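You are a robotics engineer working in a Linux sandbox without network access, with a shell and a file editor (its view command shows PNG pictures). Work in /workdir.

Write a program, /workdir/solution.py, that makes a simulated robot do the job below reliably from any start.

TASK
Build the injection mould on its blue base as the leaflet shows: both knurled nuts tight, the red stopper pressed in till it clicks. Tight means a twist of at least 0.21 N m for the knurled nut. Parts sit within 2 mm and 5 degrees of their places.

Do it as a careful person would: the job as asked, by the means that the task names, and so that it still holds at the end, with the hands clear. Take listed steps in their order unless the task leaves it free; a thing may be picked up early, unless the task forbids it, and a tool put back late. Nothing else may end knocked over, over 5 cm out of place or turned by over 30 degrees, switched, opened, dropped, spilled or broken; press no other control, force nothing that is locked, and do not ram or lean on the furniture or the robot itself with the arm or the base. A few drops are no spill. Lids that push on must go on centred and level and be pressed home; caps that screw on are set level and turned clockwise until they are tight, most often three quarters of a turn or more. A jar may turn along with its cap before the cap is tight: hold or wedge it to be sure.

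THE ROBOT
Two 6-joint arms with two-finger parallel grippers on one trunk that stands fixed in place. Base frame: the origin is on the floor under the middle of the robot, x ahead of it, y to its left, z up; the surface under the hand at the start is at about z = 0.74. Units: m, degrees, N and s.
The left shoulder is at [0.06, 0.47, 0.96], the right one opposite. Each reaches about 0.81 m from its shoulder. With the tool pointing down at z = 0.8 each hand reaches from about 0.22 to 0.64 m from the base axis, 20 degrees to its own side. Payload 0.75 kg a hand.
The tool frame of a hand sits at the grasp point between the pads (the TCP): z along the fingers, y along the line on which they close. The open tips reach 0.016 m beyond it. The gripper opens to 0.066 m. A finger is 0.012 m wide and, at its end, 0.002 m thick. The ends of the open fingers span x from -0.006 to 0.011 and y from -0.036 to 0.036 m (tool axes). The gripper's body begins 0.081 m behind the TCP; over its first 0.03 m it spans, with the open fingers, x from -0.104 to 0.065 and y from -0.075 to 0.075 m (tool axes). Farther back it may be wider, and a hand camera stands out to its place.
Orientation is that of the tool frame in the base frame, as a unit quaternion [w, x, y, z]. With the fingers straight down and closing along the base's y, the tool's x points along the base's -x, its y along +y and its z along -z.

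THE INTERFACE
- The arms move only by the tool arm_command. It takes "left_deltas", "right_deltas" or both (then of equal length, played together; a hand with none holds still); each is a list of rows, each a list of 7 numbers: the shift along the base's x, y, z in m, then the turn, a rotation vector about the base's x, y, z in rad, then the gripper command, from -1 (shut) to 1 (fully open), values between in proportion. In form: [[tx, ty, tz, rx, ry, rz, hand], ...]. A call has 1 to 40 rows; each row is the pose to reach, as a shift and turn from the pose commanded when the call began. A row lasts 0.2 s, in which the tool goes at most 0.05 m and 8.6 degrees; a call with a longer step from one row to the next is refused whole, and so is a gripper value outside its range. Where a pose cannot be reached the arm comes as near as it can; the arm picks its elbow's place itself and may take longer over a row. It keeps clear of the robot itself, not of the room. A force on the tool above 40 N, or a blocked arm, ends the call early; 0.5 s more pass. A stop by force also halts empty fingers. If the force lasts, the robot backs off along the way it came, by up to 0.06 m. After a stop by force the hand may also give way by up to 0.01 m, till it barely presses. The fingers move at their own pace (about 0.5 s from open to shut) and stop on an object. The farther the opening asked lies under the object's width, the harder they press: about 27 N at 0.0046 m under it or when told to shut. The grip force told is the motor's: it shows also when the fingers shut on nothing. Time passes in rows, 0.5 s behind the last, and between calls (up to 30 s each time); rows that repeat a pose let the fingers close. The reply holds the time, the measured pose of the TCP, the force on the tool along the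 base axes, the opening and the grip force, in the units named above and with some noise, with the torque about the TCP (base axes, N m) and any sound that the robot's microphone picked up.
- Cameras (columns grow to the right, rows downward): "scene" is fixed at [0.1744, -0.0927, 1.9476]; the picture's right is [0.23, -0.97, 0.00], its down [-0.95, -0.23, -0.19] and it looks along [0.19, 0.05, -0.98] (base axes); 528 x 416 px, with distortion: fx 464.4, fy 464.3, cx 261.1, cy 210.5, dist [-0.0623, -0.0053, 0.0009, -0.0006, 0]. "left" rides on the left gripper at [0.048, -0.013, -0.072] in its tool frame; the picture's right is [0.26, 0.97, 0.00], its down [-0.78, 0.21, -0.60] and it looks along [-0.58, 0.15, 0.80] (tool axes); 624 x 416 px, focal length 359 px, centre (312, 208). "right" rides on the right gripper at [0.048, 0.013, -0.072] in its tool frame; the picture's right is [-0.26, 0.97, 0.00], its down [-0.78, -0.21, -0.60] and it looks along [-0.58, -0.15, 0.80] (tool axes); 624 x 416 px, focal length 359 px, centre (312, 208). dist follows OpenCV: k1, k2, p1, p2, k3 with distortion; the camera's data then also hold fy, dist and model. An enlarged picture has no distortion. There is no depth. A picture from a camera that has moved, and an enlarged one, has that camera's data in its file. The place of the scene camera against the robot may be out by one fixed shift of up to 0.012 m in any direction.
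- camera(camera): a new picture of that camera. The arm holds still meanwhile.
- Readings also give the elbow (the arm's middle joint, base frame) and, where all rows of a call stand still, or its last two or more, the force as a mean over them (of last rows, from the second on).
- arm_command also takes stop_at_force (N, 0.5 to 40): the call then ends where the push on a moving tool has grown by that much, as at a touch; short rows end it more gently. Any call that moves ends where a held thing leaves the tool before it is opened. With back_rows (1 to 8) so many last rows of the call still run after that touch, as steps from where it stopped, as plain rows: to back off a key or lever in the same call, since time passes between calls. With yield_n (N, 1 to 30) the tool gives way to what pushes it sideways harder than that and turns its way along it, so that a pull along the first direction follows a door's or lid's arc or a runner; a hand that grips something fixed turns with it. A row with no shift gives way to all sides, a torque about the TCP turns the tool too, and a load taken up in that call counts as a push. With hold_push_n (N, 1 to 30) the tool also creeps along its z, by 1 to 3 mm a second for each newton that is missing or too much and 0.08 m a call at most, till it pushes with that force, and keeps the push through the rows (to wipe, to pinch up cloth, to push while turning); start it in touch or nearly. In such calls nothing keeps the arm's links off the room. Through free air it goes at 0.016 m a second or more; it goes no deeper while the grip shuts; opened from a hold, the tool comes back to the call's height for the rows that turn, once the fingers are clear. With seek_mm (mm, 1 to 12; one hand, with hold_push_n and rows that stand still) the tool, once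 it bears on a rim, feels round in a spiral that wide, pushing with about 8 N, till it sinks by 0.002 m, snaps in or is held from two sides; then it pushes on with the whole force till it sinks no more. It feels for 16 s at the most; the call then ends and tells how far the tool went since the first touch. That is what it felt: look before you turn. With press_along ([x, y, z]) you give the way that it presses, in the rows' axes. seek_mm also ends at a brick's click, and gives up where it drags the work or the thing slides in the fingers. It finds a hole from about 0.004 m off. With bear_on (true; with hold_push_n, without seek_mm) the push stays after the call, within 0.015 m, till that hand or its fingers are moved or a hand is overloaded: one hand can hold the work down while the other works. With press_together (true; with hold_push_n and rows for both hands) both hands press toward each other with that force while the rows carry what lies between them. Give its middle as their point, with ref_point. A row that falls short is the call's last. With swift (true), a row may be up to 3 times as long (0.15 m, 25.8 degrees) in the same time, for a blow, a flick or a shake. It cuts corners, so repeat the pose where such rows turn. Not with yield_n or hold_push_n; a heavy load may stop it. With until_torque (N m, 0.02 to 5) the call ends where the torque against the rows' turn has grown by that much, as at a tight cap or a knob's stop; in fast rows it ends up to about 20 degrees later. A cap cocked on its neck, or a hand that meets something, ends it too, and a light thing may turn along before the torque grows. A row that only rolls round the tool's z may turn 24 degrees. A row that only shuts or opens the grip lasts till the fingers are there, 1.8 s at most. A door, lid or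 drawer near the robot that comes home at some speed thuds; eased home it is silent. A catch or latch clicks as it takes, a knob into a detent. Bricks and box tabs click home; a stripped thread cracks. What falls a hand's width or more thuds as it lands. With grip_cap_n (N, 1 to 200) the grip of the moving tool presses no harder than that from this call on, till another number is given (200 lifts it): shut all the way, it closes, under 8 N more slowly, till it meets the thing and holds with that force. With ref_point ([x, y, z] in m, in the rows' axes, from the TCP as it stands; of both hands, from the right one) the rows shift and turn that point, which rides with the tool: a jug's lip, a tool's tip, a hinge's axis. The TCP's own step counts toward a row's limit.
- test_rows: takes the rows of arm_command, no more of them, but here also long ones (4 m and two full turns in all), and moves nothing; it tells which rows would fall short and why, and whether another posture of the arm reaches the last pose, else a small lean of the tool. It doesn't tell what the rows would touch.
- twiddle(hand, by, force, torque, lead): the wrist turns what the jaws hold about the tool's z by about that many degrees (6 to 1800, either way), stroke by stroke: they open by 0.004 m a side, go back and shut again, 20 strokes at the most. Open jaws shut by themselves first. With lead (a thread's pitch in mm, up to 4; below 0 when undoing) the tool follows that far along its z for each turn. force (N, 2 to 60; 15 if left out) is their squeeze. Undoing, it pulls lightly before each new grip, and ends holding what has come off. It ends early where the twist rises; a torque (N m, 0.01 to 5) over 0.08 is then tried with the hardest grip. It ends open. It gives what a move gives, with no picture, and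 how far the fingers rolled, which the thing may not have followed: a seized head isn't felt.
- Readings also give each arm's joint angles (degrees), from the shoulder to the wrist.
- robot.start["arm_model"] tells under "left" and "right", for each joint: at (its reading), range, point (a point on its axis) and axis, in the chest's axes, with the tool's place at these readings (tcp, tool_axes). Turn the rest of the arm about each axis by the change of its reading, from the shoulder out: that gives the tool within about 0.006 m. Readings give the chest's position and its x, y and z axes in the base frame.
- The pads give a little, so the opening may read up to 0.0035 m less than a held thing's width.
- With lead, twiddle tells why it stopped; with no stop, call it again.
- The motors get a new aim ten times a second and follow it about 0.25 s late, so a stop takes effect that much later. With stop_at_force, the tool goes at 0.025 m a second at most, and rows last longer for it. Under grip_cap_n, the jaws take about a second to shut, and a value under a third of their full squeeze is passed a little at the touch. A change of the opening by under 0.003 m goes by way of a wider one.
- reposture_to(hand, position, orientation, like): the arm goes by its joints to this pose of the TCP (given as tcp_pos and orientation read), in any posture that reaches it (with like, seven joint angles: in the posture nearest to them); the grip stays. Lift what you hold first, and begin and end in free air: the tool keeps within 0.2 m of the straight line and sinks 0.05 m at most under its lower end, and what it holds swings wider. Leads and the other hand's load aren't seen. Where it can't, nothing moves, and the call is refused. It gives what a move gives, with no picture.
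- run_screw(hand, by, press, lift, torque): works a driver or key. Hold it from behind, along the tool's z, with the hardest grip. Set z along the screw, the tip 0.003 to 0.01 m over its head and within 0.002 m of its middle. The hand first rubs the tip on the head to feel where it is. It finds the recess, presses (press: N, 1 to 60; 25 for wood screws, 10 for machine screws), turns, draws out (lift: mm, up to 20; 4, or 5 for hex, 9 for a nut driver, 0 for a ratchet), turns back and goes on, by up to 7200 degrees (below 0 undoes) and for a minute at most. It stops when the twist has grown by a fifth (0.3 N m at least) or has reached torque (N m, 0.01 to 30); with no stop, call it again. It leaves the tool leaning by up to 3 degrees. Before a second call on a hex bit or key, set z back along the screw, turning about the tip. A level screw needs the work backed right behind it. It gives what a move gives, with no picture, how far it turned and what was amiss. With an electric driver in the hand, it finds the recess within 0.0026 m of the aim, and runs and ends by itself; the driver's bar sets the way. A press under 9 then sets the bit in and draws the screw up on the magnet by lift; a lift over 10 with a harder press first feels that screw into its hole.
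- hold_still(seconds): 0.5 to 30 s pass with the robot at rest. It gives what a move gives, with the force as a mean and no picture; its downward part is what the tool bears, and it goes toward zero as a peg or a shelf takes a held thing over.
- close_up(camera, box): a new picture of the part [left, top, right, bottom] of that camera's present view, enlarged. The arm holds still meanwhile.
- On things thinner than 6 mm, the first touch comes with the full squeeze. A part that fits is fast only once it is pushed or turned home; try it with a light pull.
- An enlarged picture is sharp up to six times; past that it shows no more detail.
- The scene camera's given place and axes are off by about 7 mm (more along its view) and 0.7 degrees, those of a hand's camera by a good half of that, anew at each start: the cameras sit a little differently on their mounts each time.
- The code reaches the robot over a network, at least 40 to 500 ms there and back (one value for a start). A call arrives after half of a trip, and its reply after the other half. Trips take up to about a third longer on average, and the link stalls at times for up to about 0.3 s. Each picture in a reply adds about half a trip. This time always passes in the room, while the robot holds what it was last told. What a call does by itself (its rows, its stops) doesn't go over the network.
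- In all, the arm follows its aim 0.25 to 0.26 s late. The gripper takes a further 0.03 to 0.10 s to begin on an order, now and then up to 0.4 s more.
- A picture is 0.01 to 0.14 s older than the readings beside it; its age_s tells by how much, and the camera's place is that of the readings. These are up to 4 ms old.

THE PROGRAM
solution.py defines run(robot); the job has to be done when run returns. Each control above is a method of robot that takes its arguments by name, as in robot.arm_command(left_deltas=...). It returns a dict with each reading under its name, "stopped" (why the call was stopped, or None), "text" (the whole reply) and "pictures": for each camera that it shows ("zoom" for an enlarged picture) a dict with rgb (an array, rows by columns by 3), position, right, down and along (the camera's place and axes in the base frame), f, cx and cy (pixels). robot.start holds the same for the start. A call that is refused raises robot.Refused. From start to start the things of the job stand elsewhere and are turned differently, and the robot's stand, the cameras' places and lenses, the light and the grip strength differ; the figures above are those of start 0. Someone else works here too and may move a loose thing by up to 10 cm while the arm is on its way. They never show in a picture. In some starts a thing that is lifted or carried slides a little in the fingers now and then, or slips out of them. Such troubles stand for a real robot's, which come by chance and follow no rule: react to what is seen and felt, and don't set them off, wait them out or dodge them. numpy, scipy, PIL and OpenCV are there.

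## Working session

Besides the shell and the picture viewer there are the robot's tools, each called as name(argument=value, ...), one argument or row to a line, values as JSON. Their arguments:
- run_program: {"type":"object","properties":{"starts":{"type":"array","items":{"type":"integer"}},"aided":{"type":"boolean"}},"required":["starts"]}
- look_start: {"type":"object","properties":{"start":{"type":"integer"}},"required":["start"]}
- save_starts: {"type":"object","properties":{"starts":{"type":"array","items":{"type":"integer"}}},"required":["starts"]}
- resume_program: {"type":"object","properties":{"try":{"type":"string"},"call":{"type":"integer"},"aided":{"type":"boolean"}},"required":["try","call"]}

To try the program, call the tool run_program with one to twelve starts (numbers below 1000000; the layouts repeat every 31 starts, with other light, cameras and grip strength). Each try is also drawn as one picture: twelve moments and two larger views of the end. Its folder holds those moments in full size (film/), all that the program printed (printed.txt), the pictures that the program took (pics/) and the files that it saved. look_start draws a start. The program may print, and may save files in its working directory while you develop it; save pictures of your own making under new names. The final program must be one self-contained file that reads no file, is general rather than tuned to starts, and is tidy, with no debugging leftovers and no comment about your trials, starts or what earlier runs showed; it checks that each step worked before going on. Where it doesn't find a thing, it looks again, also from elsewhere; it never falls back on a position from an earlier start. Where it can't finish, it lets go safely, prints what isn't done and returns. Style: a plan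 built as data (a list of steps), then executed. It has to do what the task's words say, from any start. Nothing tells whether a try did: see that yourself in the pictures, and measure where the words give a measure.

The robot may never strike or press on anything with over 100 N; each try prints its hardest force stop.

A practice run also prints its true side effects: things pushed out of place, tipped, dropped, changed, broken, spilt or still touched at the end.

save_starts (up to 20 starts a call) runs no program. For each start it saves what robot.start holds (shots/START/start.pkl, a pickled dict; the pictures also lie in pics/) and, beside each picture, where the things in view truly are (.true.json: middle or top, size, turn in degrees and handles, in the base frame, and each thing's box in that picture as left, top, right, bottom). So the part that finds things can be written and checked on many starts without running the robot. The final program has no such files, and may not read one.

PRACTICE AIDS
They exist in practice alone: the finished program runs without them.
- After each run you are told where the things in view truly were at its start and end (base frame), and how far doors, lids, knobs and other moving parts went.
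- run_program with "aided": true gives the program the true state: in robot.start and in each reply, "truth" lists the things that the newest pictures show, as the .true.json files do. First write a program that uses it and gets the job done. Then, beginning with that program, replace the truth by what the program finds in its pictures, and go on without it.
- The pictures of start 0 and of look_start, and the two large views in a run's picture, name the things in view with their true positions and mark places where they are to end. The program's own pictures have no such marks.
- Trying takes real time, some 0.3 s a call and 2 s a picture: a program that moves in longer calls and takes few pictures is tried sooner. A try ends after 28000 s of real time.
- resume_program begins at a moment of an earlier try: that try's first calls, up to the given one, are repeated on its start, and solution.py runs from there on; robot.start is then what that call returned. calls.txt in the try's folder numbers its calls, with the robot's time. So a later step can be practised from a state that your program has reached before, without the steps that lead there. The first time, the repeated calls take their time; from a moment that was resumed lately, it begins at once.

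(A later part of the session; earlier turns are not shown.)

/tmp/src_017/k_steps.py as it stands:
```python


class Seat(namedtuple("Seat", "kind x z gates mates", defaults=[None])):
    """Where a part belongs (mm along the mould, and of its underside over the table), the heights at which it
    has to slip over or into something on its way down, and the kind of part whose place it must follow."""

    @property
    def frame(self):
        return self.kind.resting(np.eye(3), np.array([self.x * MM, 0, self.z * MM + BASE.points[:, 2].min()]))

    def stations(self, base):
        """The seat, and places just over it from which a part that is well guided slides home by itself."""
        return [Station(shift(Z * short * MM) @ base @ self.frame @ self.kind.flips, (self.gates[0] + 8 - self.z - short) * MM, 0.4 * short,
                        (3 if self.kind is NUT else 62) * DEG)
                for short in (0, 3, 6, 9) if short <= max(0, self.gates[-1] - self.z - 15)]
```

```bash
cd /workdir; cat src/l_look.py src/j_scene.py src/k_steps.py
```

```text
# ---------------------------------------------------------------- looking

# Poses from which an arm surveys the bench: ahead of and inward from its shoulder, height, inward yaw, lean.
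SURVEY = ((0.27, 0.02, 1.03, 0, -20), (0.27, 0.20, 1.03, 0, -20), (0.30, 0.34, 1.03, 0, -20), (0.24, 0.40, 1.03, 10, -12),
          (0.36, 0.42, 1.0, 20, 5), (0.38, 0.27, 0.98, -70, 0), (0.45, 0.22, 1.0, 0, -3), (0.46, 0.0, 1.0, 0, -7),
          (0.42, -0.03, 0.98, 80, -10))
MOULD_PRIOR = stiffness(4, 4, 1.5, 0.3, 0.3, 1)


class Watcher:
    """Moves the arms about, and keeps what is known of the bench up to date by their cameras."""

    def __init__(self, robot):
        self.robot, self.arms, self.scene = robot, [], None
        self.asides = itertools.cycle((0, 0.04, -0.04, 0.02, -0.02))  # each survey looks from other places

    def survey(self):
        """Each arm's shots of the whole bench."""
        shots, aside = [[], []], next(self.asides)
        for arm, own in zip(self.arms, shots):
            side, foot = arm.linkage.side, arm.linkage.shoulder * [1, 1, 0]
            arm.opening = OPEN
            for x, y, z, yaw, lean in SURVEY:
                tool = pose(hand_turn(side * (yaw * DEG - 8 * aside), lean * DEG), foot + [x, side * (y - aside), z])
                arm.follow(arm.timed(arm.line(arm.tool, tool)))
                own.append(arm.shoot())
            arm.follow(arm.timed(arm.line(arm.tool, arm.rest)))
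        return shots

    def views_of(self, shots):
        return [anchored(arm.sight.view(shot), self.scene.bench) for arm, own in zip(self.arms, shots) for shot in own]

    def take_stock(self):
        """Calibrates arms and cameras on the trays, and finds the parts."""
        self.arms, self.scene = both_arms(self.robot), None
        for arm in self.arms[::-1]:
            arm.reposture(arm.angles(arm.rest))
        shots = self.survey()
        bench = calibrate([arm.sight for arm in self.arms], shots)
        if bench is None:
            raise Trouble("the trays were not made out")
        self.scene = Scene(bench, find_leaflet([arm.sight.view(shot) for arm, own in zip(self.arms, shots) for shot in own], bench.frame))
        views = self.views_of(shots)
        self.scene.search(views, list(self.scene.missing))
        if self.scene.missing:
            self.scene.search(views + self.views_of(self.survey()), list(self.scene.missing))

    def need(self, kind):
        """Looks over the whole bench again unless the base, or a loose part of that kind, is known."""
        def known():
            return not self.scene.lacks(kind) or any(part.kind is kind for part in self.scene.loose)

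        if not known():
            self.park()
            views = self.views_of(self.survey())
            for part in list(self.scene.missing):
                self.pursue(views, part, FAINT)
        if not known():
            raise Trouble(f"the {kind.name} was not found")

    def pursue(self, views, part, least):
        """Searches the views for a missing part, and looks closely at one doubtful find after another."""
        for _ in range(4):
            if not self.scene.search(views, [part], least) or self.recognise(self.look_down(part.frame[:3, 3], 0, 0.16), part):
                break
            part.frame = None

    def look_down(self, place, turn, distance):
        """Looks at a place with the nearer arm, from about that far (degrees) round it."""
        arm = min(self.arms, key=lambda arm: norm(place - arm.linkage.shoulder) + 0.1 * norm(place - arm.tool[:3, 3]))
        eye, outward = arm.sight.mount[:3, 3], heading(place - arm.linkage.shoulder)
        turns, leans, spans = np.mgrid[-105:106:15, -15:31:5, 1:1.7:0.3].reshape(3, -1)
        tools = np.array([pose(hand_turn(outward + a * DEG, b * DEG), place) @ shift(span * distance * unit(eye - 0.03 * Z) - eye)
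                          for a, b, span in zip(turns, leans, spans)])
        costs = tool_costs(arm, tools, OPEN, 0, self.scene.relief()) + np.abs(turns - turn) / 50 + 2 * spans
        self.park(arm)
        if costs.min() < NEVER:
            self.travel(arm, tools[costs.argmin()], OPEN)
        return arm

    def look_for(self, part):
        """Looks from three sides about the place where a part went missing."""
        place, views, part.frame = np.r_[part.frame[:2, 3], TABLE + 0.01], [], None
        for turn, least in ((0, None), (75, SURE), (-75, FAINT)):
            if part in self.scene.missing:
                views.append(anchored(self.look_down(place, turn, 0.32).look(), self.scene.bench))
                if part.kind is BASE and self.scene.fitted:
                    self.scene.search_mould(views[-1], part)
                elif least:
                    self.pursue(views, part, least)

    def roomy(self, tool):
        """Whether the fingers can open wide at that pose."""
        return self.scene.relief().clearance(tool, finger_points(OPEN), 30) > 0.003

    def travel(self, arm, goal, opening=None):
        """Takes the tool to a pose over all that is in the way; the fingers open on the way if there is room for it."""
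        arm.moor()
        if opening is not None and self.roomy(arm.tool):
            arm.opening = min(opening, OPEN)
        arm.follow(way_to(arm, goal, self.scene.bench.frame, self.scene.relief()))
        if opening is not None:
            arm.set_jaws(opening)

    def park(self, but=None):
        for arm in self.arms:
            if arm is not but and norm(gap(arm.tool, arm.rest)[:3]) > 0.03:
                self.travel(arm, arm.sight.tool(np.r_[arm.angles(arm.rest)[:5], np.clip(arm.q[5], -0.8, 0.8)]))

    def foreseen(self, arm, q):
        """A view with the geometry that the camera has at those readings."""
        return arm.sight.view(Shot(self.robot.start["pictures"][arm.hand], q, arm.width))

    def close_view(self, arm, points, border=0.015):
        """A picture enlarged around the points."""
        whole = self.foreseen(arm, arm.q)
        pixels = whole.pixels(points)
        size = np.ptp(pixels, axis=0) + 2 * border * whole.focal / norm(points.mean(0) - whole.eye)
        share = max(*(size / whole.size), 0.25)
        if share > 0.75:
            return arm.look()
        corner = np.clip((pixels.min(0) + pixels.max(0) - share * whole.size) / 2, 0, (1 - share) * whole.size)
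        return arm.look(np.r_[corner, corner + share * whole.size])

    def clear_of_things(self, arm, tool, relief=None):
        """The pose, raised as far as it takes to keep the hand and what it holds well off everything."""
        points = np.vstack([arm.cargo, finger_points(round(arm.width, 3)), body_points(arm.linkage.side)])
        return shift(Z * max(0.014 - (relief or self.scene.relief()).clearance(tool, points, 6), 0)) @ tool

    def vantage(self, arm, over, point):
        """A pose near over, no nearer the table's edge, from which the camera sees best past the held part where a point of the mould is."""
        scene, options = self.scene, []
        mould, relief = scene.mould(), scene.relief()
        lever = np.c_[np.eye(3), skew(scene.base[:3, 3] - point)] * np.array([[1], [1], [0.3]])
        asides = np.vstack([0 * X] + [radius * spokes(12) for radius in (0.025, 0.05, 0.075, 0.1)])
        room = inland(carry(inv(scene.bench.frame), point + asides))
        for turn, aside in itertools.product((0, -35, 35) if arm.held.plate else (0,), asides[room >= min(room[0], 0.08) - 0.005]):
            tool = self.clear_of_things(arm, nudge(over, np.r_[aside, turn * DEG * Z]), relief)
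            if not options or tool_costs(arm, tool, 0, 0) < NEVER:
                screens = [(arm.held.shape, shift(way) @ tool @ arm.grip) for way in 0.003 * spokes(3)]
                trace = Trace(self.foreseen(arm, arm.angles(tool)), mould, scene.base, screens)
                slopes = trace.slopes(scene.base)
                spread = np.trace(lever @ np.linalg.solve(slopes.T * trace.weight @ slopes / 6 + MOULD_PRIOR, lever.T))
                detour = norm(gap(tool, over) * [1, 1, 1, 0.12, 0.12, 0.12])
                options.append((spread + (0.006 * detour) ** 2 + (0.3 * MM) ** 2 * bool(options), tool))
        note("  vantage", options[0][0] ** 0.5 / MM, min(o[0] for o in options) ** 0.5 / MM, gap(min(options, key=lambda option: option[0])[1], over)[[0, 1, 2, 5]] / MM)
        return min(options, key=lambda option: option[0])[1]

    def recognise(self, arm, part):
        """Looks at a loose part from nearby and sets its pose right, or counts it as missing; tells whether it is there."""
        if self.roomy(arm.tool):
            arm.set_jaws(OPEN)
        kind, scene, view = part.kind, self.scene, arm.look()
        screens, lying_pin = nearby(scene.things(part), part.frame[:3, 3], 0.15), kind is PIN and part.frame[2, 2] < 0.9
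        tilt = 0.7 if np.abs(part.frame[2, :3]).max() > 0.9995 else 4
        found = locate(kind.shape, part.frame, view, stiffness(5, 5, 1, tilt, tilt, 5), 0.008, screens)
        if kind is PIN:  # it mirrors its surroundings, so that only a faint outline tells
            merit, least = found.score, 0.3 if lying_pin else 0.2
        else:
            merit, least = merit_of(kind, found, [view], Relief(scene.floors + screens)), 0.3 if part.fresh or kind in (NUT, SPRUE) else 0.45
        note("  confirm", kind.name, merit, gap(found.frame, part.frame) / np.repeat([MM, DEG], 3), view=view.frame, items=[(kind.name, found.frame)])
        if merit < least:
            scene.lose(part)
        else:
            part.frame = kind.like(head_first(found.frame, [view], screens)[1] if lying_pin else found.frame, part.frame)
        return merit >= least

    def confirm(self, arm, part):
        if not self.recognise(arm, part):
            raise Trouble(f"the {part.kind.name} is not where it was")

    def check_grip(self, arm):
        """Looks how the part lies in the fingers; tells whether it could be made out."""
        kind, prior = arm.held, stiffness(2, 0.5, 1.5, 1.5, 6, 1.5, axes=arm.tool)
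        view = self.close_view(arm, carry(arm.carried, kind.points))
        screens = [(self.scene.mould().pegs(), self.scene.base)]
        fits = [locate(kind.shape, arm.carried, view, prior, 0.005, screens)]
        if fits[0].score < 0.62 or norm(gap(fits[0].frame, arm.carried) * [1, 1, 1, 0.04, 0.04, 0.04]) > 2 * MM:
            for sunk, turned in itertools.product((0, 5, 10), (0, -10, 10, -25, 25)):
                guess = shift(-sunk * MM * Z) @ arm.tool @ about(0.7 * TIP, Y * turned * DEG) @ arm.grip
                found = locate(kind.shape, guess, view, prior, 0.005, screens, 1)
                fits.append(found._replace(score=found.score - 0.03))
        found = max(fits, key=lambda f: f.score)
        note("  grip", kind.name, found.score, gap(inv(arm.tool) @ found.frame, arm.grip) / np.repeat([MM, DEG], 3), view=view.frame, items=[(kind.name, found.frame)])
        if found.score > 0.35:
            arm.grip = inv(arm.tool) @ found.frame
        return found.score > 0.35

    def sight_mould(self, arm, screens=(), slightly=False):
        """Sets the mould's pose right by a new picture, if that shows enough of it; gives the picture."""
        scene, view = self.scene, arm.look()
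        screens = [(arm.held.shape, arm.carried)] if arm.held else screens
        if slightly:
            found = fit(scene.mould(), scene.base, [view], stiffness(0.5, 0.5, 0.3, 0.1, 0.1, 0.2), None, screens, (6, 4, 3))
        else:
            found = locate(scene.mould(), scene.standing(), view, MOULD_PRIOR, 0.008, screens)
            if found.score < 0.5 and (moved := scene.match_mould(view, 0.02, screens)) and moved.score > found.score + 0.1:
                found = moved
        note("  mould", found.score, found.support, gap(found.frame, scene.base if slightly else scene.standing()) / np.repeat([MM, DEG], 3), view=view.frame, items=[("mould base", found.frame)] + [(s.kind.name, found.frame @ s.frame) for s in scene.fitted])
        if found.score > 0.35:
            scene.base = found.frame
        elif not slightly and Trace(view, scene.mould(), scene.base, screens).weight.sum() > 70:
            scene.lose(Part(BASE, scene.base))
            raise Trouble("the mould is not where it was")
        return view


# ---------------------------------------------------------------- what is known of the bench

class Part:
    """A loose part. One that was seen only just now is recognised again more readily."""

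    def __init__(self, kind, frame, fresh=False):
        self.kind, self.frame, self.fresh = kind, frame, fresh


class Scene:
    """The fixed things, the mould as far as it is built, the loose parts, and those that are missing."""

    def __init__(self, bench, leaflet):
        self.bench, self.floors = bench, [(bench.trays.blocks(), np.eye(4))]
        self.fixtures = [(bench.trays.pegs(), np.eye(4)), (LEAFLET, leaflet)]
        self.base, self.placed = None, False  # the pose of the mould's base, and whether it stands within easy reach
        self.fitted = []                      # the seats that are filled
        self.loose = [Part(PIN, PIN.resting(np.eye(3), place)) for place in bench.pins]
        self.missing = [Part(kind, None) for kind in KINDS + TWINS if kind is not PIN]
        self.decoys = [carry(leaflet, y * Y) for y in np.linspace(-0.21, 0.21, 19)]  # places where a part only seems to be

    def mould(self):
        shape = Shape().join(BASE.shape, np.eye(4))
        for seat in self.fitted:
            shape.join(seat.kind.shape, seat.frame)
        return shape

    def standing(self):
        """The base's pose, set flat on the table."""
        return BASE.resting(level(self.base)[:3, :3], np.r_[self.base[:2, 3], TABLE])

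    def target(self, seat):
        return level(self.base @ seat.frame)

    def parts(self, but=None):
        """The kind and the pose of each part whose place is known."""
        built = [(BASE, np.eye(4))] + [(seat.kind, seat.frame) for seat in self.fitted]
        return ([(kind, self.base @ frame) for kind, frame in built if not self.lacks(BASE)]
                + [(part.kind, part.frame) for part in self.loose if part is not but])

    def things(self, but=None):
        return self.fixtures + [(kind.shape, frame) for kind, frame in self.parts(but)]

    def relief(self, but=None, also=()):
        """What is in the way; a mould that has gone missing may stand anywhere near its old place."""
        astray = [(Shape().rod(340, -63, 63), self.base)] * (self.lacks(BASE) and self.base is not None)
        return Relief(self.floors + self.things(but) + astray + [(TRUNK, np.eye(4)), *also])

    def seat(self, part, seat):
        self.loose.remove(part)
        self.fitted.append(seat)

    def unseat(self, seat):
        """Counts a fitted part as loose again, and gives it."""
        self.fitted.remove(seat)
        self.loose.append(Part(seat.kind, self.target(seat), True))
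        return self.loose[-1]

    def seats_of(self, kind):
        return [seat for seat in self.fitted if seat.kind is kind]

    def lacks(self, kind):
        return any(part.kind is kind for part in self.missing)

    def lose(self, part):
        self.loose = [other for other in self.loose if other is not part]
        self.missing.append(part)
        self.decoys += [part.frame[:3, 3]] * part.fresh

    def search(self, views, parts, least=LIKELY):
        """Takes up those of the missing parts that the views show, also on other parts; gives the doubtful ones."""
        paints, doubtful = {part.kind.paint for part in parts}, []
        floors = [(kind.shape.blocks(), frame) for kind, frame in self.parts() if not kind.round and kind.paint not in paints]
        others = [(kind.shape if kind.round or kind.paint in paints else kind.shape.pegs(), frame) for kind, frame in self.parts()]
        known = self.fixtures + [(shape, frame) for shape, frame in others if shape.solids()]
        search = Search(views, self.bench.frame, self.floors + floors, known, self.decoys)
        for kind, frame, merit in search.find([part.kind for part in parts], least):
            note("found", kind.name, frame[:3, 3] / MM, "tilt %d" % (angle_between(frame[:3, 2], Z) / DEG), merit, **(dict(view=views[-1].frame, items=[(kind.name, frame)]) if len(parts) < 3 else {}))
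            part = next(part for part in parts if part.kind is kind and part in self.missing)
            self.missing.remove(part)
            if kind is BASE:
                self.base, self.placed = BASE.like(frame, frame if self.base is None else self.base), False
            else:
                part.frame, part.fresh = frame, len(parts) < 4
                self.loose.append(part)
                doubtful += [part] * bool(merit < SURE)
        return doubtful

    def match_mould(self, view, spread, screens=()):
        """The best fit of the mould within about spread of its last place, also if it has turned."""
        guesses = [nudge(self.standing(), np.r_[0 * X, turn * DEG * Z]) for turn in range(-30, 31, 5)]
        found = max((locate(self.mould(), guess, view, stiffness(50, 50, 1.5, 0.3, 0.3, 5), spread, screens) for guess in guesses),
                    key=lambda f: f.score * (f.support > 40))
        note("matched mould", found.score, found.support, gap(found.frame, self.base) / np.repeat([MM, DEG], 3))
        return found if found.score > 0.45 and found.support > 40 else None

    def search_mould(self, view, part):
        """Takes up the missing base, with what is built on it, if the view shows it."""
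        if found := self.match_mould(view, 0.1):
            self.missing.remove(part)
            self.base, self.placed = found.frame, norm(gap(found.frame, self.base)[:2]) < 0.012

    def lane(self, site):
        """The floor that the base sweeps on its way to a site, with a margin, as a tall thing."""
        corners = np.array([(x, y, z) for x, y in pair(0.104, 0.064) for z in (-0.06, -0.04)])
        return Shape().hull(np.vstack([carry(frame, corners) for frame in (self.base, site)]) / MM), np.eye(4)

    def in_lane(self, site):
        planes = self.lane(site)[0].hulls[0][1]
        planes = planes[np.abs(planes[:, 2]) < 0.5]
        return [part for part in self.loose if (carry(part.frame, part.kind.points) @ planes[:, :3].T + planes[:, 3]).max(1).min() < 0]

    def site_cost(self, arms, site):
        """How awkward it is to build at a site: the plates that go deep and both nuts need an upright hand."""
        total = 0
        for x, z, favoured, weight in ((0, 0.1, 0, 3), (-0.058, 0.145, 1, 1), (0.058, 0.145, 1, 1)):
            tool = pose(DOWN, np.r_[carry(site, x * X)[:2], TABLE + z])
            total += weight * min(0.015 / max(arm.linkage.slack(tool) - 0.004, 1e-4) + 0.7 * (k != favoured) for k, arm in enumerate(arms))
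        return total

    def best_site(self, arms):
        """Where between the trays the mould is best built; None if it does well where it stands."""
        base, corners, sites = self.standing(), np.array([(x, y, 0) for x, y in pair(0.09, 0.05)]), []
        for x, y, yaw in itertools.product(np.arange(-0.145, 0.02, 0.012), np.arange(-0.03, 0.031, 0.01), (-102, -96, -90, -84, -78)):
            local = pose(rot(Z * yaw * DEG), (x, y, base[2, 3] - TABLE))
            if off_trays(carry(local, corners)).min() > 0.009 and inland(carry(local, corners)).min() > 0.012:
                sites.append(BASE.like(self.bench.frame @ local, base))
        options = [(self.site_cost(arms, site) + 0.3 + 0.15 * len(self.in_lane(site)) + norm(gap(site, base)), site)
                   for site in sorted(sites, key=lambda site: self.site_cost(arms, site))[:60]]
        return min([(self.site_cost(arms, base), None)] + options, key=lambda option: option[0])[1]


class Seat(namedtuple("Seat", "kind x z gates")):
    """Where a part belongs (mm along the mould, and of its underside over the table), and the heights at
    which it has to slip over or into something on its way down."""

    @property
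    def frame(self):
        return self.kind.resting(np.eye(3), np.array([self.x * MM, 0, self.z * MM + BASE.points[:, 2].min()]))

    def stations(self, base):
        """The seat, and places just over it from which a part that is well guided slides home by itself."""
        return [Station(shift(Z * short * MM) @ base @ self.frame @ self.kind.flips, (self.gates[0] + 8 - self.z - short) * MM, 0.4 * short,
                        (3 if self.kind is NUT else 62) * DEG)
                for short in (0, 3, 6, 9) if short <= max(0, self.gates[-1] - self.z - 15)]
```

```bash
cd /workdir; cat src/m_hand.py src/z_main.py
```

```text
# ---------------------------------------------------------------- handling

def between_pads(kind, frame):
    """A part's pose in the tool's frame once the closing fingers have centred it and set it square."""
    if kind.round and abs(frame[1, 2]) < 0.7:
        turn = swing(frame[:3, 2], frame[:3, 2] * [1, 0, 1])
    else:
        across = frame[:3, np.abs(frame[1, :3]).argmax()]
        turn = swing(across, Y * across[1])
    return pose(rot(turn) @ frame[:3, :3], frame[:3, 3] * [1, 0, 1])


def top_of(kind, frame):
    return carry(frame, kind.points)[:, 2].max()


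class Handler(Watcher):
    """Takes, puts down and drags things."""

    def approach(self, arm, part, tool, opening):
        """Looks at a part from over a pose, and goes down to that pose as the part truly lies."""
        kind, before = part.kind, part.frame
        up, depth = unit(Z - tool[:3, 1] * tool[2, 1]), top_of(kind, before) - carry(tool, TIP)[2]
        hover = shift(up * (depth + 0.022)) @ tool
        self.park(arm)
        self.travel(arm, hover, OPEN if self.roomy(hover) else opening)
        self.confirm(arm, part)
        change = gap(part.frame, before)
        if norm(change[:3]) > 0.006 or norm(change[3:]) > 6 * DEG:
            raise Trouble(f"the {kind.name} has moved")
        if norm(gap(part.frame, self.scene.base)[:2]) < 0.07 and part.frame[2, 3] > TABLE + 0.02:
            self.sight_mould(arm, [(kind.shape, part.frame)])
        tool = part.frame @ inv(before) @ tool
        arm.set_jaws(opening)
        arm.settle(shift(up * (depth + 0.006)) @ tool, 2 * MM)
        for _ in range(2):
            arm.glide(tool, 0.25)
            if gap(arm.tool, tool)[2] < 1.8 * MM:
                return
            tool = shift(-MM * Z) @ tool
        if gap(arm.tool, tool)[2] > 2 * MM + max(3 * MM, 0.35 * depth):
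            raise arm.balk(f"the fingers did not get down at the {kind.name}")

    def pick(self, part, move):
        arm, kind = move.arm, part.kind
        self.approach(arm, part, shift(-1.5 * MM * Z * (kind is PIN)) @ move.pick, move.girth + PLAY)
        grip = between_pads(kind, inv(arm.tool) @ part.frame)
        arm.set_jaws(0)
        note("  gripped", kind.name, arm.width / MM, "of", move.girth / MM, arm.reply[arm.hand + "_grasp_force"])
        if not -4.5 * MM < arm.width - move.girth < 2 * MM:
            self.scene.lose(part)
            arm.set_jaws(move.girth + PLAY)
            raise arm.balk(f"the fingers missed the {kind.name}")
        self.scene.loose.remove(part)
        arm.held, arm.grip, arm.girth = kind, grip, move.girth

    def open_hand(self, arm, frame):
        """Lets go of the held part, which should come to rest at that pose."""
        self.scene.loose.append(Part(arm.held, frame))
        arm.held = None
        arm.set_jaws(arm.girth + PLAY)
        return self.scene.loose[-1]

    def withdraw(self, arm, part):
        arm.set_jaws(arm.girth + PLAY)
        arm.rise(top_of(part.kind, part.frame) - carry(arm.tool, TIP)[2] + 0.024)
        return part

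    def release(self, arm, frame):
        return self.withdraw(arm, self.open_hand(arm, frame))

    def put_down(self, arm, frame):
        self.travel(arm, shift(0.03 * Z) @ frame @ inv(arm.grip))
        self.check_grip(arm)
        if tool_costs(arm, shift(3 * MM * Z) @ frame[None] @ inv(arm.grip), arm.girth, 0, self.scene.relief(), 70 * DEG)[0] >= NEVER:
            frame = arm.held.resting(arm.carried[:3, :3], np.r_[frame[:2, 3], carry(frame, arm.held.points)[:, 2].min()])
        arm.bring(shift(0.006 * Z) @ frame)
        arm.bring(shift(-0.0015 * Z) @ frame, 0.12)
        self.confirm(arm, self.release(arm, frame))

    def shift_part(self, part, zone):
        """Puts a part somewhere outside a zone; tells whether there was a way to."""
        scene = self.scene
        stations = [Station(part.frame[None], 0.03, 0)] + free_stations(part.kind, scene.bench.frame, scene.relief(part, [zone]))
        move = route(self.arms, part.kind, stations, range(1, len(stations)), scene.relief(part))
        if move:
            self.pick(part, move)
            self.put_down(move.arm, move.frame)
        return move is not None

    def drag_plate(self, part):
        """Draws a plate by one of its holes to where it can be grasped; tells whether there was a way to."""
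        drag = drag_for(self.arms, part.kind, part.frame, self.scene.bench.frame, self.scene.relief(part))
        if drag:
            arm, start, end, frame = drag
            self.approach(arm, part, start, 0)
            before, part.frame = part.frame, frame
            arm.glide(end, 0.2)
            arm.glide(shift(gap(end, arm.tool)[:3] * [0.8, 0.8, 0]) @ end, 0.2)
            arm.follow([arm.q])
            note("  dragged", gap(end, start)[:3] / MM, gap(arm.tool, end)[:3] / MM, gap(frame, before)[5] / DEG)
            arm.glide(shift(0.01 * Z - 0.025 * arm.tool[:3, 2]) @ arm.tool)
            part.fresh = False
            self.scene.lose(part)
            self.look_for(part)
        return drag is not None

    def free_part(self, part):
        """Makes a part easier to grasp; tells whether there was a way to."""
        around = Shape().rod(part.kind.size.max() / MM + 100, 0, 30), shift(part.frame[:3, 3])
        others = sorted(self.scene.loose, key=lambda other: norm(gap(other.frame, part.frame)[:3]))[1:]
        near = [other for other in others if nearby([(other.kind.shape, other.frame)], part.frame[:3, 3], part.kind.size.max() / 2 + 0.04)]
        return self.drag_plate(part) or any(self.shift_part(other, around) for other in near)

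    def draw_base(self):
        """Clears a lane and draws the base by its pillars to where both arms reach it with upright hands."""
        scene = self.scene
        self.need(BASE)
        site = scene.best_site(self.arms)
        note("site", None if site is None else site[:3, 3] / MM, "from", scene.base[:3, 3] / MM)
        if site is not None and any(self.shift_part(part, scene.lane(site)) for part in scene.in_lane(site)):
            return
        holds = {arm: None if site is None else pillar_hold(arm, scene.standing(), site, scene.relief()) for arm in self.arms}
        if all(hold is not None for hold in holds.values()):
            self.park()
            self.tow({arm: self.grasp_pillar(arm, hold) for arm, hold in holds.items()}, site)
            for arm in self.arms:
                arm.set_jaws(PILLAR + 6 * MM + PLAY)
                arm.glide(shift(0.03 * Z - 0.03 * arm.tool[:3, 2]) @ arm.tool)
            self.sight_mould(arm)
            if norm(gap(scene.base, site)[:2]) > 0.012:
                raise Trouble("the base did not get to its site")
        scene.placed = True

    def grasp_pillar(self, arm, hold):
        """Takes hold of a pillar at about that pose against the base; gives the pose that came of it."""
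        scene = self.scene
        self.travel(arm, shift(0.03 * Z) @ scene.base @ hold @ shift(-0.03 * Z), PILLAR + 6 * MM + PLAY)
        self.sight_mould(arm)
        arm.glide(scene.base @ hold)
        arm.set_jaws(0)
        if abs(arm.width - PILLAR) > 4 * MM:
            raise arm.balk("the fingers missed the pillar")
        return inv(scene.standing()) @ arm.tool

    def tow(self, holds, site):
        start, self.scene.base = self.scene.standing(), site
        way = gap(site, start)
        count = int(norm(way[:3]) / 0.012 + norm(way[3:]) / (4 * DEG)) + 4
        shares = (1 - np.cos(np.pi * np.arange(1, count + 1) / count)) / 2
        drive({arm: arm.lead([arm.angles(nudge(start, share * way) @ hold) for share in shares]) for arm, hold in holds.items()})
        for _ in range(3):
            lags = {arm: np.clip(gap(site @ hold, arm.tool)[:3], -0.012, 0.012) * [1, 1, 0] for arm, hold in holds.items()}
            note("  lags", *[lag / MM for lag in lags.values()], *[arm.reply[arm.hand + "_ft_force"] for arm in holds])
            if max(map(norm, lags.values())) < 0.004:
                break
            drive({arm: [arm.linkage.angles(shift(share * lag) @ arm.linkage.tool(arm.aim)) for share in (0.3, 0.6, 0.9, 0.9)]
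                   for arm, lag in lags.items()})
        drive({arm: arm.lead([arm.q] * 2) for arm in holds})

    def recover(self):
        """After a trouble: frees and lifts the hands, puts down what they hold, and looks for what has gone missing."""
        scene = self.scene
        for arm in self.arms:
            if arm.has_lost():
                back = arm.origin - arm.tool[:3, 3]
                scene.lose(Part(arm.held, shift(unit(back) * min(0.1, 0.7 * norm(back))) @ arm.carried))
                arm.held = None
            if not arm.held and arm.opening < arm.width - 2 * MM:
                arm.set_jaws(arm.width + PLAY)
            if arm.adrift or scene.relief().clearance(arm.tool, finger_points(round(arm.width, 3)), 12) < 0.01:
                arm.rise(0.025)
        for arm in self.arms:
            if arm.held:
                stations = free_stations(arm.held, scene.bench.frame, scene.relief())
                frame = cheapest_pose(arm, stations, scene.relief())
                if frame is None:
                    frame = min((station.frames[0] for station in stations), key=lambda frame: norm(gap(frame, arm.rest)[:3]))
                    frame = arm.held.resting(arm.carried[:3, :3], np.r_[frame[:2, 3], carry(frame, arm.held.points)[:, 2].min()])
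                self.put_down(arm, frame)
        for part in list(scene.missing):
            if part.frame is not None:
                self.look_for(part)


# ---------------------------------------------------------------- the plan

Step = namedtuple("Step", "words act is_done")
TRIES = 20  # how often a step is taken up at most, counting each move that only brings a part nearer


def fitting(words, skill, *seat):
    seat = Seat(*seat)
    return Step(words, functools.partial(skill, seat=seat), lambda scene: seat in scene.fitted)


PLAN = [
    Step("find the trays and the parts", Fitter.take_stock, bool),
    Step("draw the base within easy reach", Fitter.draw_base, lambda scene: scene.placed and not scene.lacks(BASE)),
    fitting("put the first spacer block on its pillar", Fitter.put_in, SPACER, -58, 18, (126, 107, 27)),
    fitting("put the second spacer block on its pillar", Fitter.put_in, SPACER, 58, 18, (126, 107, 27)),
    fitting("put the ejector plate on the guide pins", Fitter.put_in, EJECTOR, 0, 18, (60,)),
    fitting("stand the first ejector pin on its head", Fitter.stand_in_recess, PIN, -17, 24, (28,)),
    fitting("stand the second ejector pin on its head", Fitter.stand_in_recess, PIN, 17, 24, (28,)),
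    fitting("put the retainer plate over the pins", Fitter.put_in, RETAINER, 0, 28, (87, 60)),
    fitting("put the first return spring on its guide pin", Fitter.put_in, SPRING, -34, 37.8, (61,)),
    fitting("put the second return spring on its guide pin", Fitter.put_in, SPRING, 34, 37.8, (61,)),
    fitting("put the core plate on the pillars", Fitter.put_in, CORE, 0, 60.8, (126, 107, 87)),
    fitting("put the first core insert into its pocket", Fitter.put_in, INSERT, -17, 68.8, (87, 77)),
    fitting("put the second core insert into its pocket", Fitter.put_in, INSERT, 17, 68.8, (87, 77)),
    fitting("lay the cavity plate on the core plate", Fitter.lay_centred, CAVITY, 0, 76.8, (126, 87)),
    fitting("put the first guide bush on its pillar", Fitter.put_in, BUSH, -58, 76.8, (126, 107, 97)),
    fitting("put the second guide bush on its pillar", Fitter.put_in, BUSH, 58, 76.8, (126, 107, 97)),
    fitting("put the top plate on the bushes", Fitter.put_in, TOP, 0, 96.8, (126, 108)),
    fitting("screw the first knurled nut tight", Fitter.screw_on, NUT, -58, 108.8, (126,)),
    fitting("screw the second knurled nut tight", Fitter.screw_on, NUT, 58, 108.8, (126,)),
    fitting("put the sprue bush into the top plate", Fitter.put_in, SPRUE, 0, 90.8, (109, 97)),
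    fitting("put the locating ring round the sprue bush", Fitter.put_in, RING, 0, 108.8, (123,)),
    fitting("press the stopper in till it clicks", Fitter.press_in, STOPPER, 0, 115.8, (123,)),
]


def open_steps(fitter):
    return [step for step in PLAN if fitter.scene is None or not step.is_done(fitter.scene)]


def attempt(act, fitter):
    """Tells whether an act went through without trouble."""
    try:
        act(fitter)
    except (Trouble, fitter.robot.Refused, np.linalg.LinAlgError) as trouble:
        print("Trouble:", trouble)
        note("TROUBLE", repr(trouble))
        return False
    return True


def run(robot):
    fitter, tries = Fitter(robot), Counter()
    while (steps := open_steps(fitter)) and tries[steps[0]] < TRIES:
        tries[steps[0]] += 1
        note("STEP", steps[0].words, tries[steps[0]], state=_dump(fitter))
        if not attempt(steps[0].act, fitter) and fitter.scene:
            any(attempt(Fitter.recover, fitter) for _ in range(3))
    note("END", state=_dump(fitter))
    for _ in range(3):
        if fitter.scene is None or attempt(Fitter.recover, fitter) and attempt(Fitter.park, fitter):
            break
    print("\n".join("Not done: " + step.words for step in steps) or "The mould is built.")
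```

```bash
cd /workdir; cat src/n_build.py
```

```text
# ---------------------------------------------------------------- building

# How a part is set off its aim, time after time, where it does not go in: a shift in x and y, and a turn that moves its ends (mm).
HOPS = [radius * towards(2.4 * count) + twist * Z for count, (radius, twist) in enumerate(
    [(0, 0), (0, 0), (0, 0.5), (0.8, -0.5), (0.8, 0), (0.8, 0.8), (0, 0), (0.5, -0.8), (1.5, 0), (1.5, 0.4), (1.5, -0.4), (1.5, 0), (1.5, 0)])]
STROKE = 160 * DEG  # the wrist turns a nut from this far back to this far ahead
TWIST = 0.37        # N m at the motor that a nut is tightened with; its friction takes about 0.055 N m of that
LEAST_TWIST = 0.31  # and what will do, and still leaves over 0.21 N m, where the fingers slip before


class Fitting:
    """A held part on its way down to its seat. Heights are those of its underside over the table, in mm."""

    def __init__(self, scene, arm, seat, frame):
        self.scene, self.arm, self.seat, self.frame = scene, arm, seat, frame
        self.short = round(gap(frame, scene.standing() @ seat.frame)[2] / MM)  # how far over its seat it is let go
        self.bias = 0.0

    def at(self, height, hop=0 * X):
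        kind = self.seat.kind
        step = np.array([*hop[:2], height + self.bias - self.seat.z, 0, 0, 0 if kind.round else hop[2] / (0.4 * kind.size.max())])
        return nudge(kind.like(self.scene.target(self.seat), self.frame), step * MM)

    @property
    def off(self):
        return gap(self.arm.carried, self.at(0))[:3] / MM

    @property
    def height(self):
        return self.off[2]

    def gauge(self, height):
        """Touches down beside the seat on a face of known height, if there is room, so as to read heights without bias."""
        arm, asides = self.arm, np.outer((9, -9), self.scene.standing()[:3, 1])
        tools = [[self.at(height, share * aside) for aside in asides] for share in (0.5, 1)] @ inv(arm.grip)
        costs = tool_costs(arm, tools, arm.girth, 0, self.scene.relief()).sum(0)
        if costs.min() < NEVER:
            aside = asides[costs.argmin()]
            arm.bring(self.at(height + 4, aside), 0.4)
            arm.bring(self.at(height - 4, aside), 0.08)
            note("   gauge", self.off)
            self.bias = np.clip(self.bias + self.height - height, -3, 3) if self.height < height + 3.5 else 0
            arm.bring(self.at(self.height + 5, 0.6 * aside), 0.2)


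class Fitter(Handler):
    """Fits the parts into the mould."""

    def __init__(self, robot):
        super().__init__(robot)
        self.misses = []  # how far off its aim the cavity plate came to lie, time after time (mm)

    def next_move(self, part, seat):
        """The part's next move toward a seat, by way of other places if need be, and whether it is the last."""
        relief = self.scene.relief(part)
        stations = [Station(part.frame[None], 0.03, 0)] + seat.stations(self.scene.standing())
        goals = range(1, len(stations))
        move = (route(self.arms, part.kind, stations, goals, relief)
                or route(self.arms, part.kind, stations + free_stations(part.kind, self.scene.bench.frame, relief), goals, relief))
        return move, move is not None and move.target in goals

    def fetch(self, seat):
        """Gets a part one move nearer to a seat; gives its fitting once the hand holds it right over the seat."""
        scene, kind = self.scene, seat.kind
        self.need(kind)
        parts = sorted((part for part in scene.loose if part.kind is kind), key=lambda part: norm(gap(part.frame, scene.target(seat))[:3]))
        for part in parts:
            move, last = self.next_move(part, seat)
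            if move:
                self.pick(part, move)
                return self.line_up(Fitting(scene, move.arm, seat, move.frame)) if last else self.put_down(move.arm, move.frame)
        if not any(self.free_part(part) for part in parts):
            scene.lose(parts[0])
            raise Trouble(f"the {kind.name} cannot be grasped where it lies")

    def line_up(self, job):
        """Takes the held part over its seat, and looks at the grip and the mould on the way."""
        scene, arm, seat, planned = self.scene, job.arm, job.seat, job.arm.grip
        if norm(job.off[:2]) < 4 and job.height < seat.gates[0] - 3:
            self.check_grip(arm)
            return Fitting(scene, arm, seat, seat.kind.like(job.frame, arm.carried))
        self.travel(arm, self.vantage(arm, job.at(seat.gates[0] + 22) @ inv(arm.grip), scene.target(seat)[:3, 3]))
        self.check_grip(arm)
        self.sight_mould(arm)
        if norm(gap(arm.grip, planned) * [1, 1, 1, 0.04, 0.04, 0.04]) > 3 * MM:
            frame = cheapest_pose(arm, seat.stations(scene.standing()), scene.relief())
            if frame is None:
                raise Trouble(f"the {seat.kind.name} lies badly in the fingers")
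            job = Fitting(scene, arm, seat, frame)
        if norm(job.off[:2]) > 8 or norm(gap(arm.carried, job.frame)[3:]) > 10 * DEG:
            self.travel(arm, job.at(seat.gates[0] + 10) @ inv(arm.grip))
        return job

    def look_again(self, arm):
        self.check_grip(arm)
        self.sight_mould(arm, slightly=True)

    def sink(self, job, aim, enough, speed, doubt=0):
        """Lowers the part toward a height. Until it gets low enough, or at length within doubt of that, lifts it a little and tries again."""
        arm = job.arm
        for count, hop in enumerate(HOPS):
            arm.bring(job.at(aim, hop), speed)
            note("   sunk", aim, job.off, "OK" if job.height < enough else "BLOCKED")
            if job.height < enough + min(0.4 * count, doubt):
                return
            arm.bring(job.at(job.height + 6, HOPS[(count + 1) % len(HOPS)]), 0.2)
            if count % 3 == 0:
                self.look_again(arm)
        if job.seat.kind is BUSH and job.height < job.seat.gates[-1] + 3:
            self.scene.unseat(*self.scene.seats_of(CAVITY))
        raise arm.balk(f"the {arm.held.name} does not go in")

    def lower(self, job):
        """Takes the part down through each gate in turn, and on to its seat."""
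        rest = job.seat.z + job.short
        floor, aim = rest if job.short else rest - 3, None
        for gate in job.seat.gates:
            if job.height > gate + 8:
                job.arm.bring(job.at(gate + 5), 0.4)
            if job.height > gate - 3.5:
                aim = max(gate - 7, floor)
                self.sink(job, aim, max(gate - 3.5, rest + 2), 0.08, 1.2)
        if aim != floor or job.height > rest + 2.5:
            self.sink(job, floor, rest + (3.5 if job.short else 2.5), 0.25, 2)

    def verify(self, arm, seat, part, play=3 * MM):
        """Looks whether a part that has been let go sits in its seat, and counts it to the mould if so."""
        scene, kind, start = self.scene, seat.kind, arm.tool
        proud = (6 if kind is PIN else 3) * MM
        back = unit((start @ arm.sight.mount)[:3, 2] * [-1, -1, 0])
        asides = [0.03 * back + 0.02 * Z if kind.plate else None] + [0.02 * back + 0.02 * np.cross(Z, back) + 0.025 * Z] * (kind is not CAVITY)
        for aside in asides:
            if aside is not None:
                self.travel(arm, self.clear_of_things(arm, shift(aside) @ start))
            view = self.sight_mould(arm, [(kind.shape, part.frame)])
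            home = kind.like(scene.base @ seat.frame, part.frame)
            screens, prior = [(scene.mould(), scene.base)], stiffness(1, 1, 1.5, 2, 2, 2)
            fits = [locate(kind.shape, shift(Z * lift * MM) @ home, view, prior, 0.003, screens, 1) for lift in (0, 4, 9)]
            found = max(fits, key=lambda f: f.score + 0.04 * (f is fits[0]))
            off = gap(inv(scene.base) @ found.frame, inv(scene.base) @ home)
            note("  seated", kind.name, found.score, off / np.repeat([MM, DEG], 3), view=view.frame, items=[(kind.name, found.frame)])
            astray = norm(off[:2]) + abs(off[5]) * 0.4 * kind.size[0] * kind.plate
            if found.score > 0.43 and astray < play and off[2] < proud and norm(off[3:5]) < (3 if kind.plate else 6) * DEG:
                return scene.seat(part, seat)
        if found.score > 0.45:
            part.frame, part.fresh = found.frame, True
        else:
            scene.lose(part)
        raise Trouble(f"the {kind.name} does not sit right")

    def let_go(self, job):
        self.verify(job.arm, job.seat, self.release(job.arm, job.at(job.seat.z)))

    def recover(self):
        """Also looks whether the pins still stand, as long as no plate holds them."""
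        super().recover()
        for seat in [] if self.scene.seats_of(RETAINER) else self.scene.seats_of(PIN):
            arm = self.look_down(self.scene.target(seat)[:3, 3], 0, 0.19)
            self.verify(arm, seat, self.scene.unseat(seat))

    def put_in(self, seat):
        if job := self.fetch(seat):
            self.lower(job)
            self.let_go(job)

    def stand_in_recess(self, seat):
        """The recess is so shallow that the hand first feels for the height of its rim."""
        if job := self.fetch(seat):
            arm, rim = job.arm, seat.gates[0]
            for count, hop in enumerate(HOPS):
                if count % 3 == 0:
                    job.gauge(rim)
                arm.settle(job.at(rim + 3.5, hop) @ inv(arm.grip), 0.6 * MM)
                arm.bring(job.at(rim - 6, hop), 0.08)
                note("   sunk", job.off)
                if job.height < rim - 2.5:
                    return self.let_go(job)
                arm.bring(job.at(job.height + 5, hop), 0.2)
                if count % 3 == 2:
                    self.look_again(arm)
            raise arm.balk("the pin does not go into its recess")

    def lay_centred(self, seat):
        """Nothing guides this plate well, so the hand centres it just over its seat, allowing for earlier misses, and lets it go there."""
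        if job := self.fetch(seat):
            self.lower(job)
            arm, hover, trim = job.arm, job.height + 3, -sum(self.misses, 0 * X) / (len(self.misses) + 1.5)
            arm.bring(job.at(hover), 0.2)
            self.look_again(arm)
            arm.settle(job.at(hover, trim) @ inv(arm.grip), 0.4 * MM, 0.058)
            note("   hover", job.off, trim)
            plate = self.release(arm, job.at(seat.z, trim))
            try:
                self.verify(arm, seat, plate, (1.05 + 0.08 * len(self.misses)) * MM)
            except Trouble:
                self.misses.append(np.clip(gap(plate.frame, job.at(seat.z, trim))[:3] / MM, -3, 3) * [1, 1, 0])
                raise

    def screw_on(self, seat):
        """Sets a nut over its stud, where it rests on the thread, and turns it down until it is tight."""
        if job := self.fetch(seat):
            arm, stud = job.arm, seat.gates[0]
            if job.height > stud - 3:
                arm.bring(job.at(stud + 5), 0.4)
                self.sink(job, stud - 7, stud - 3.5, 0.08)
                arm.bring(job.at(stud - 10), 0.12)
            nut = self.open_hand(arm, job.at(seat.z))
            tight = self.screw_down(arm, nut.frame[:3, 3])
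            self.withdraw(arm, nut)
            if not tight:
                raise Trouble("the nut does not get tight")
            self.verify(arm, seat, nut)

    def screw_down(self, arm, middle):
        """Turns the nut there by long quick strokes while it runs freely, and by small steps once it resists."""
        twists, free = [], True
        for _ in range(20):
            arm.set_jaws(arm.girth + PLAY)
            arm.moor()
            arm.roll(-STROKE if free else -60 * DEG)
            arm.settle(pose(hand_turn(heading(-arm.tool[:3, 0])), middle) @ shift(-TIP * [0.4 if free else 1, 0, 0.75]), MM)
            arm.set_jaws(0)
            if free:
                free = not arm.roll(STROKE, until_torque=0.12)
            else:
                twists.append(arm.tighten(TWIST))
                free = twists[-1] < TWIST / 2
                if twists[-1] > TWIST or sum(twist > LEAST_TWIST for twist in twists) > 1:
                    return True
        return False

    def press_in(self, seat):
        """Puts the stopper's stem into its hole and bears on it ever harder until it is heard to click."""
        if job := self.fetch(seat):
            arm, rim, forces = job.arm, seat.gates[0], [6, 9, 12, 16, 20, 26]
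            arm.bring(job.at(rim + 5), 0.4)
            arm.heard = ""
            self.sink(job, rim - 6, rim - 2.5, 0.08)
            while not ("snap" in arm.heard or "click" in arm.heard):
                if not forces:
                    raise arm.balk("the stopper does not click")
                arm.bear_down(forces.pop(0))
                note("   pressed", job.off)
            arm.follow([arm.q])
            self.scene.seat(self.release(arm, job.at(seat.z)), seat)
```

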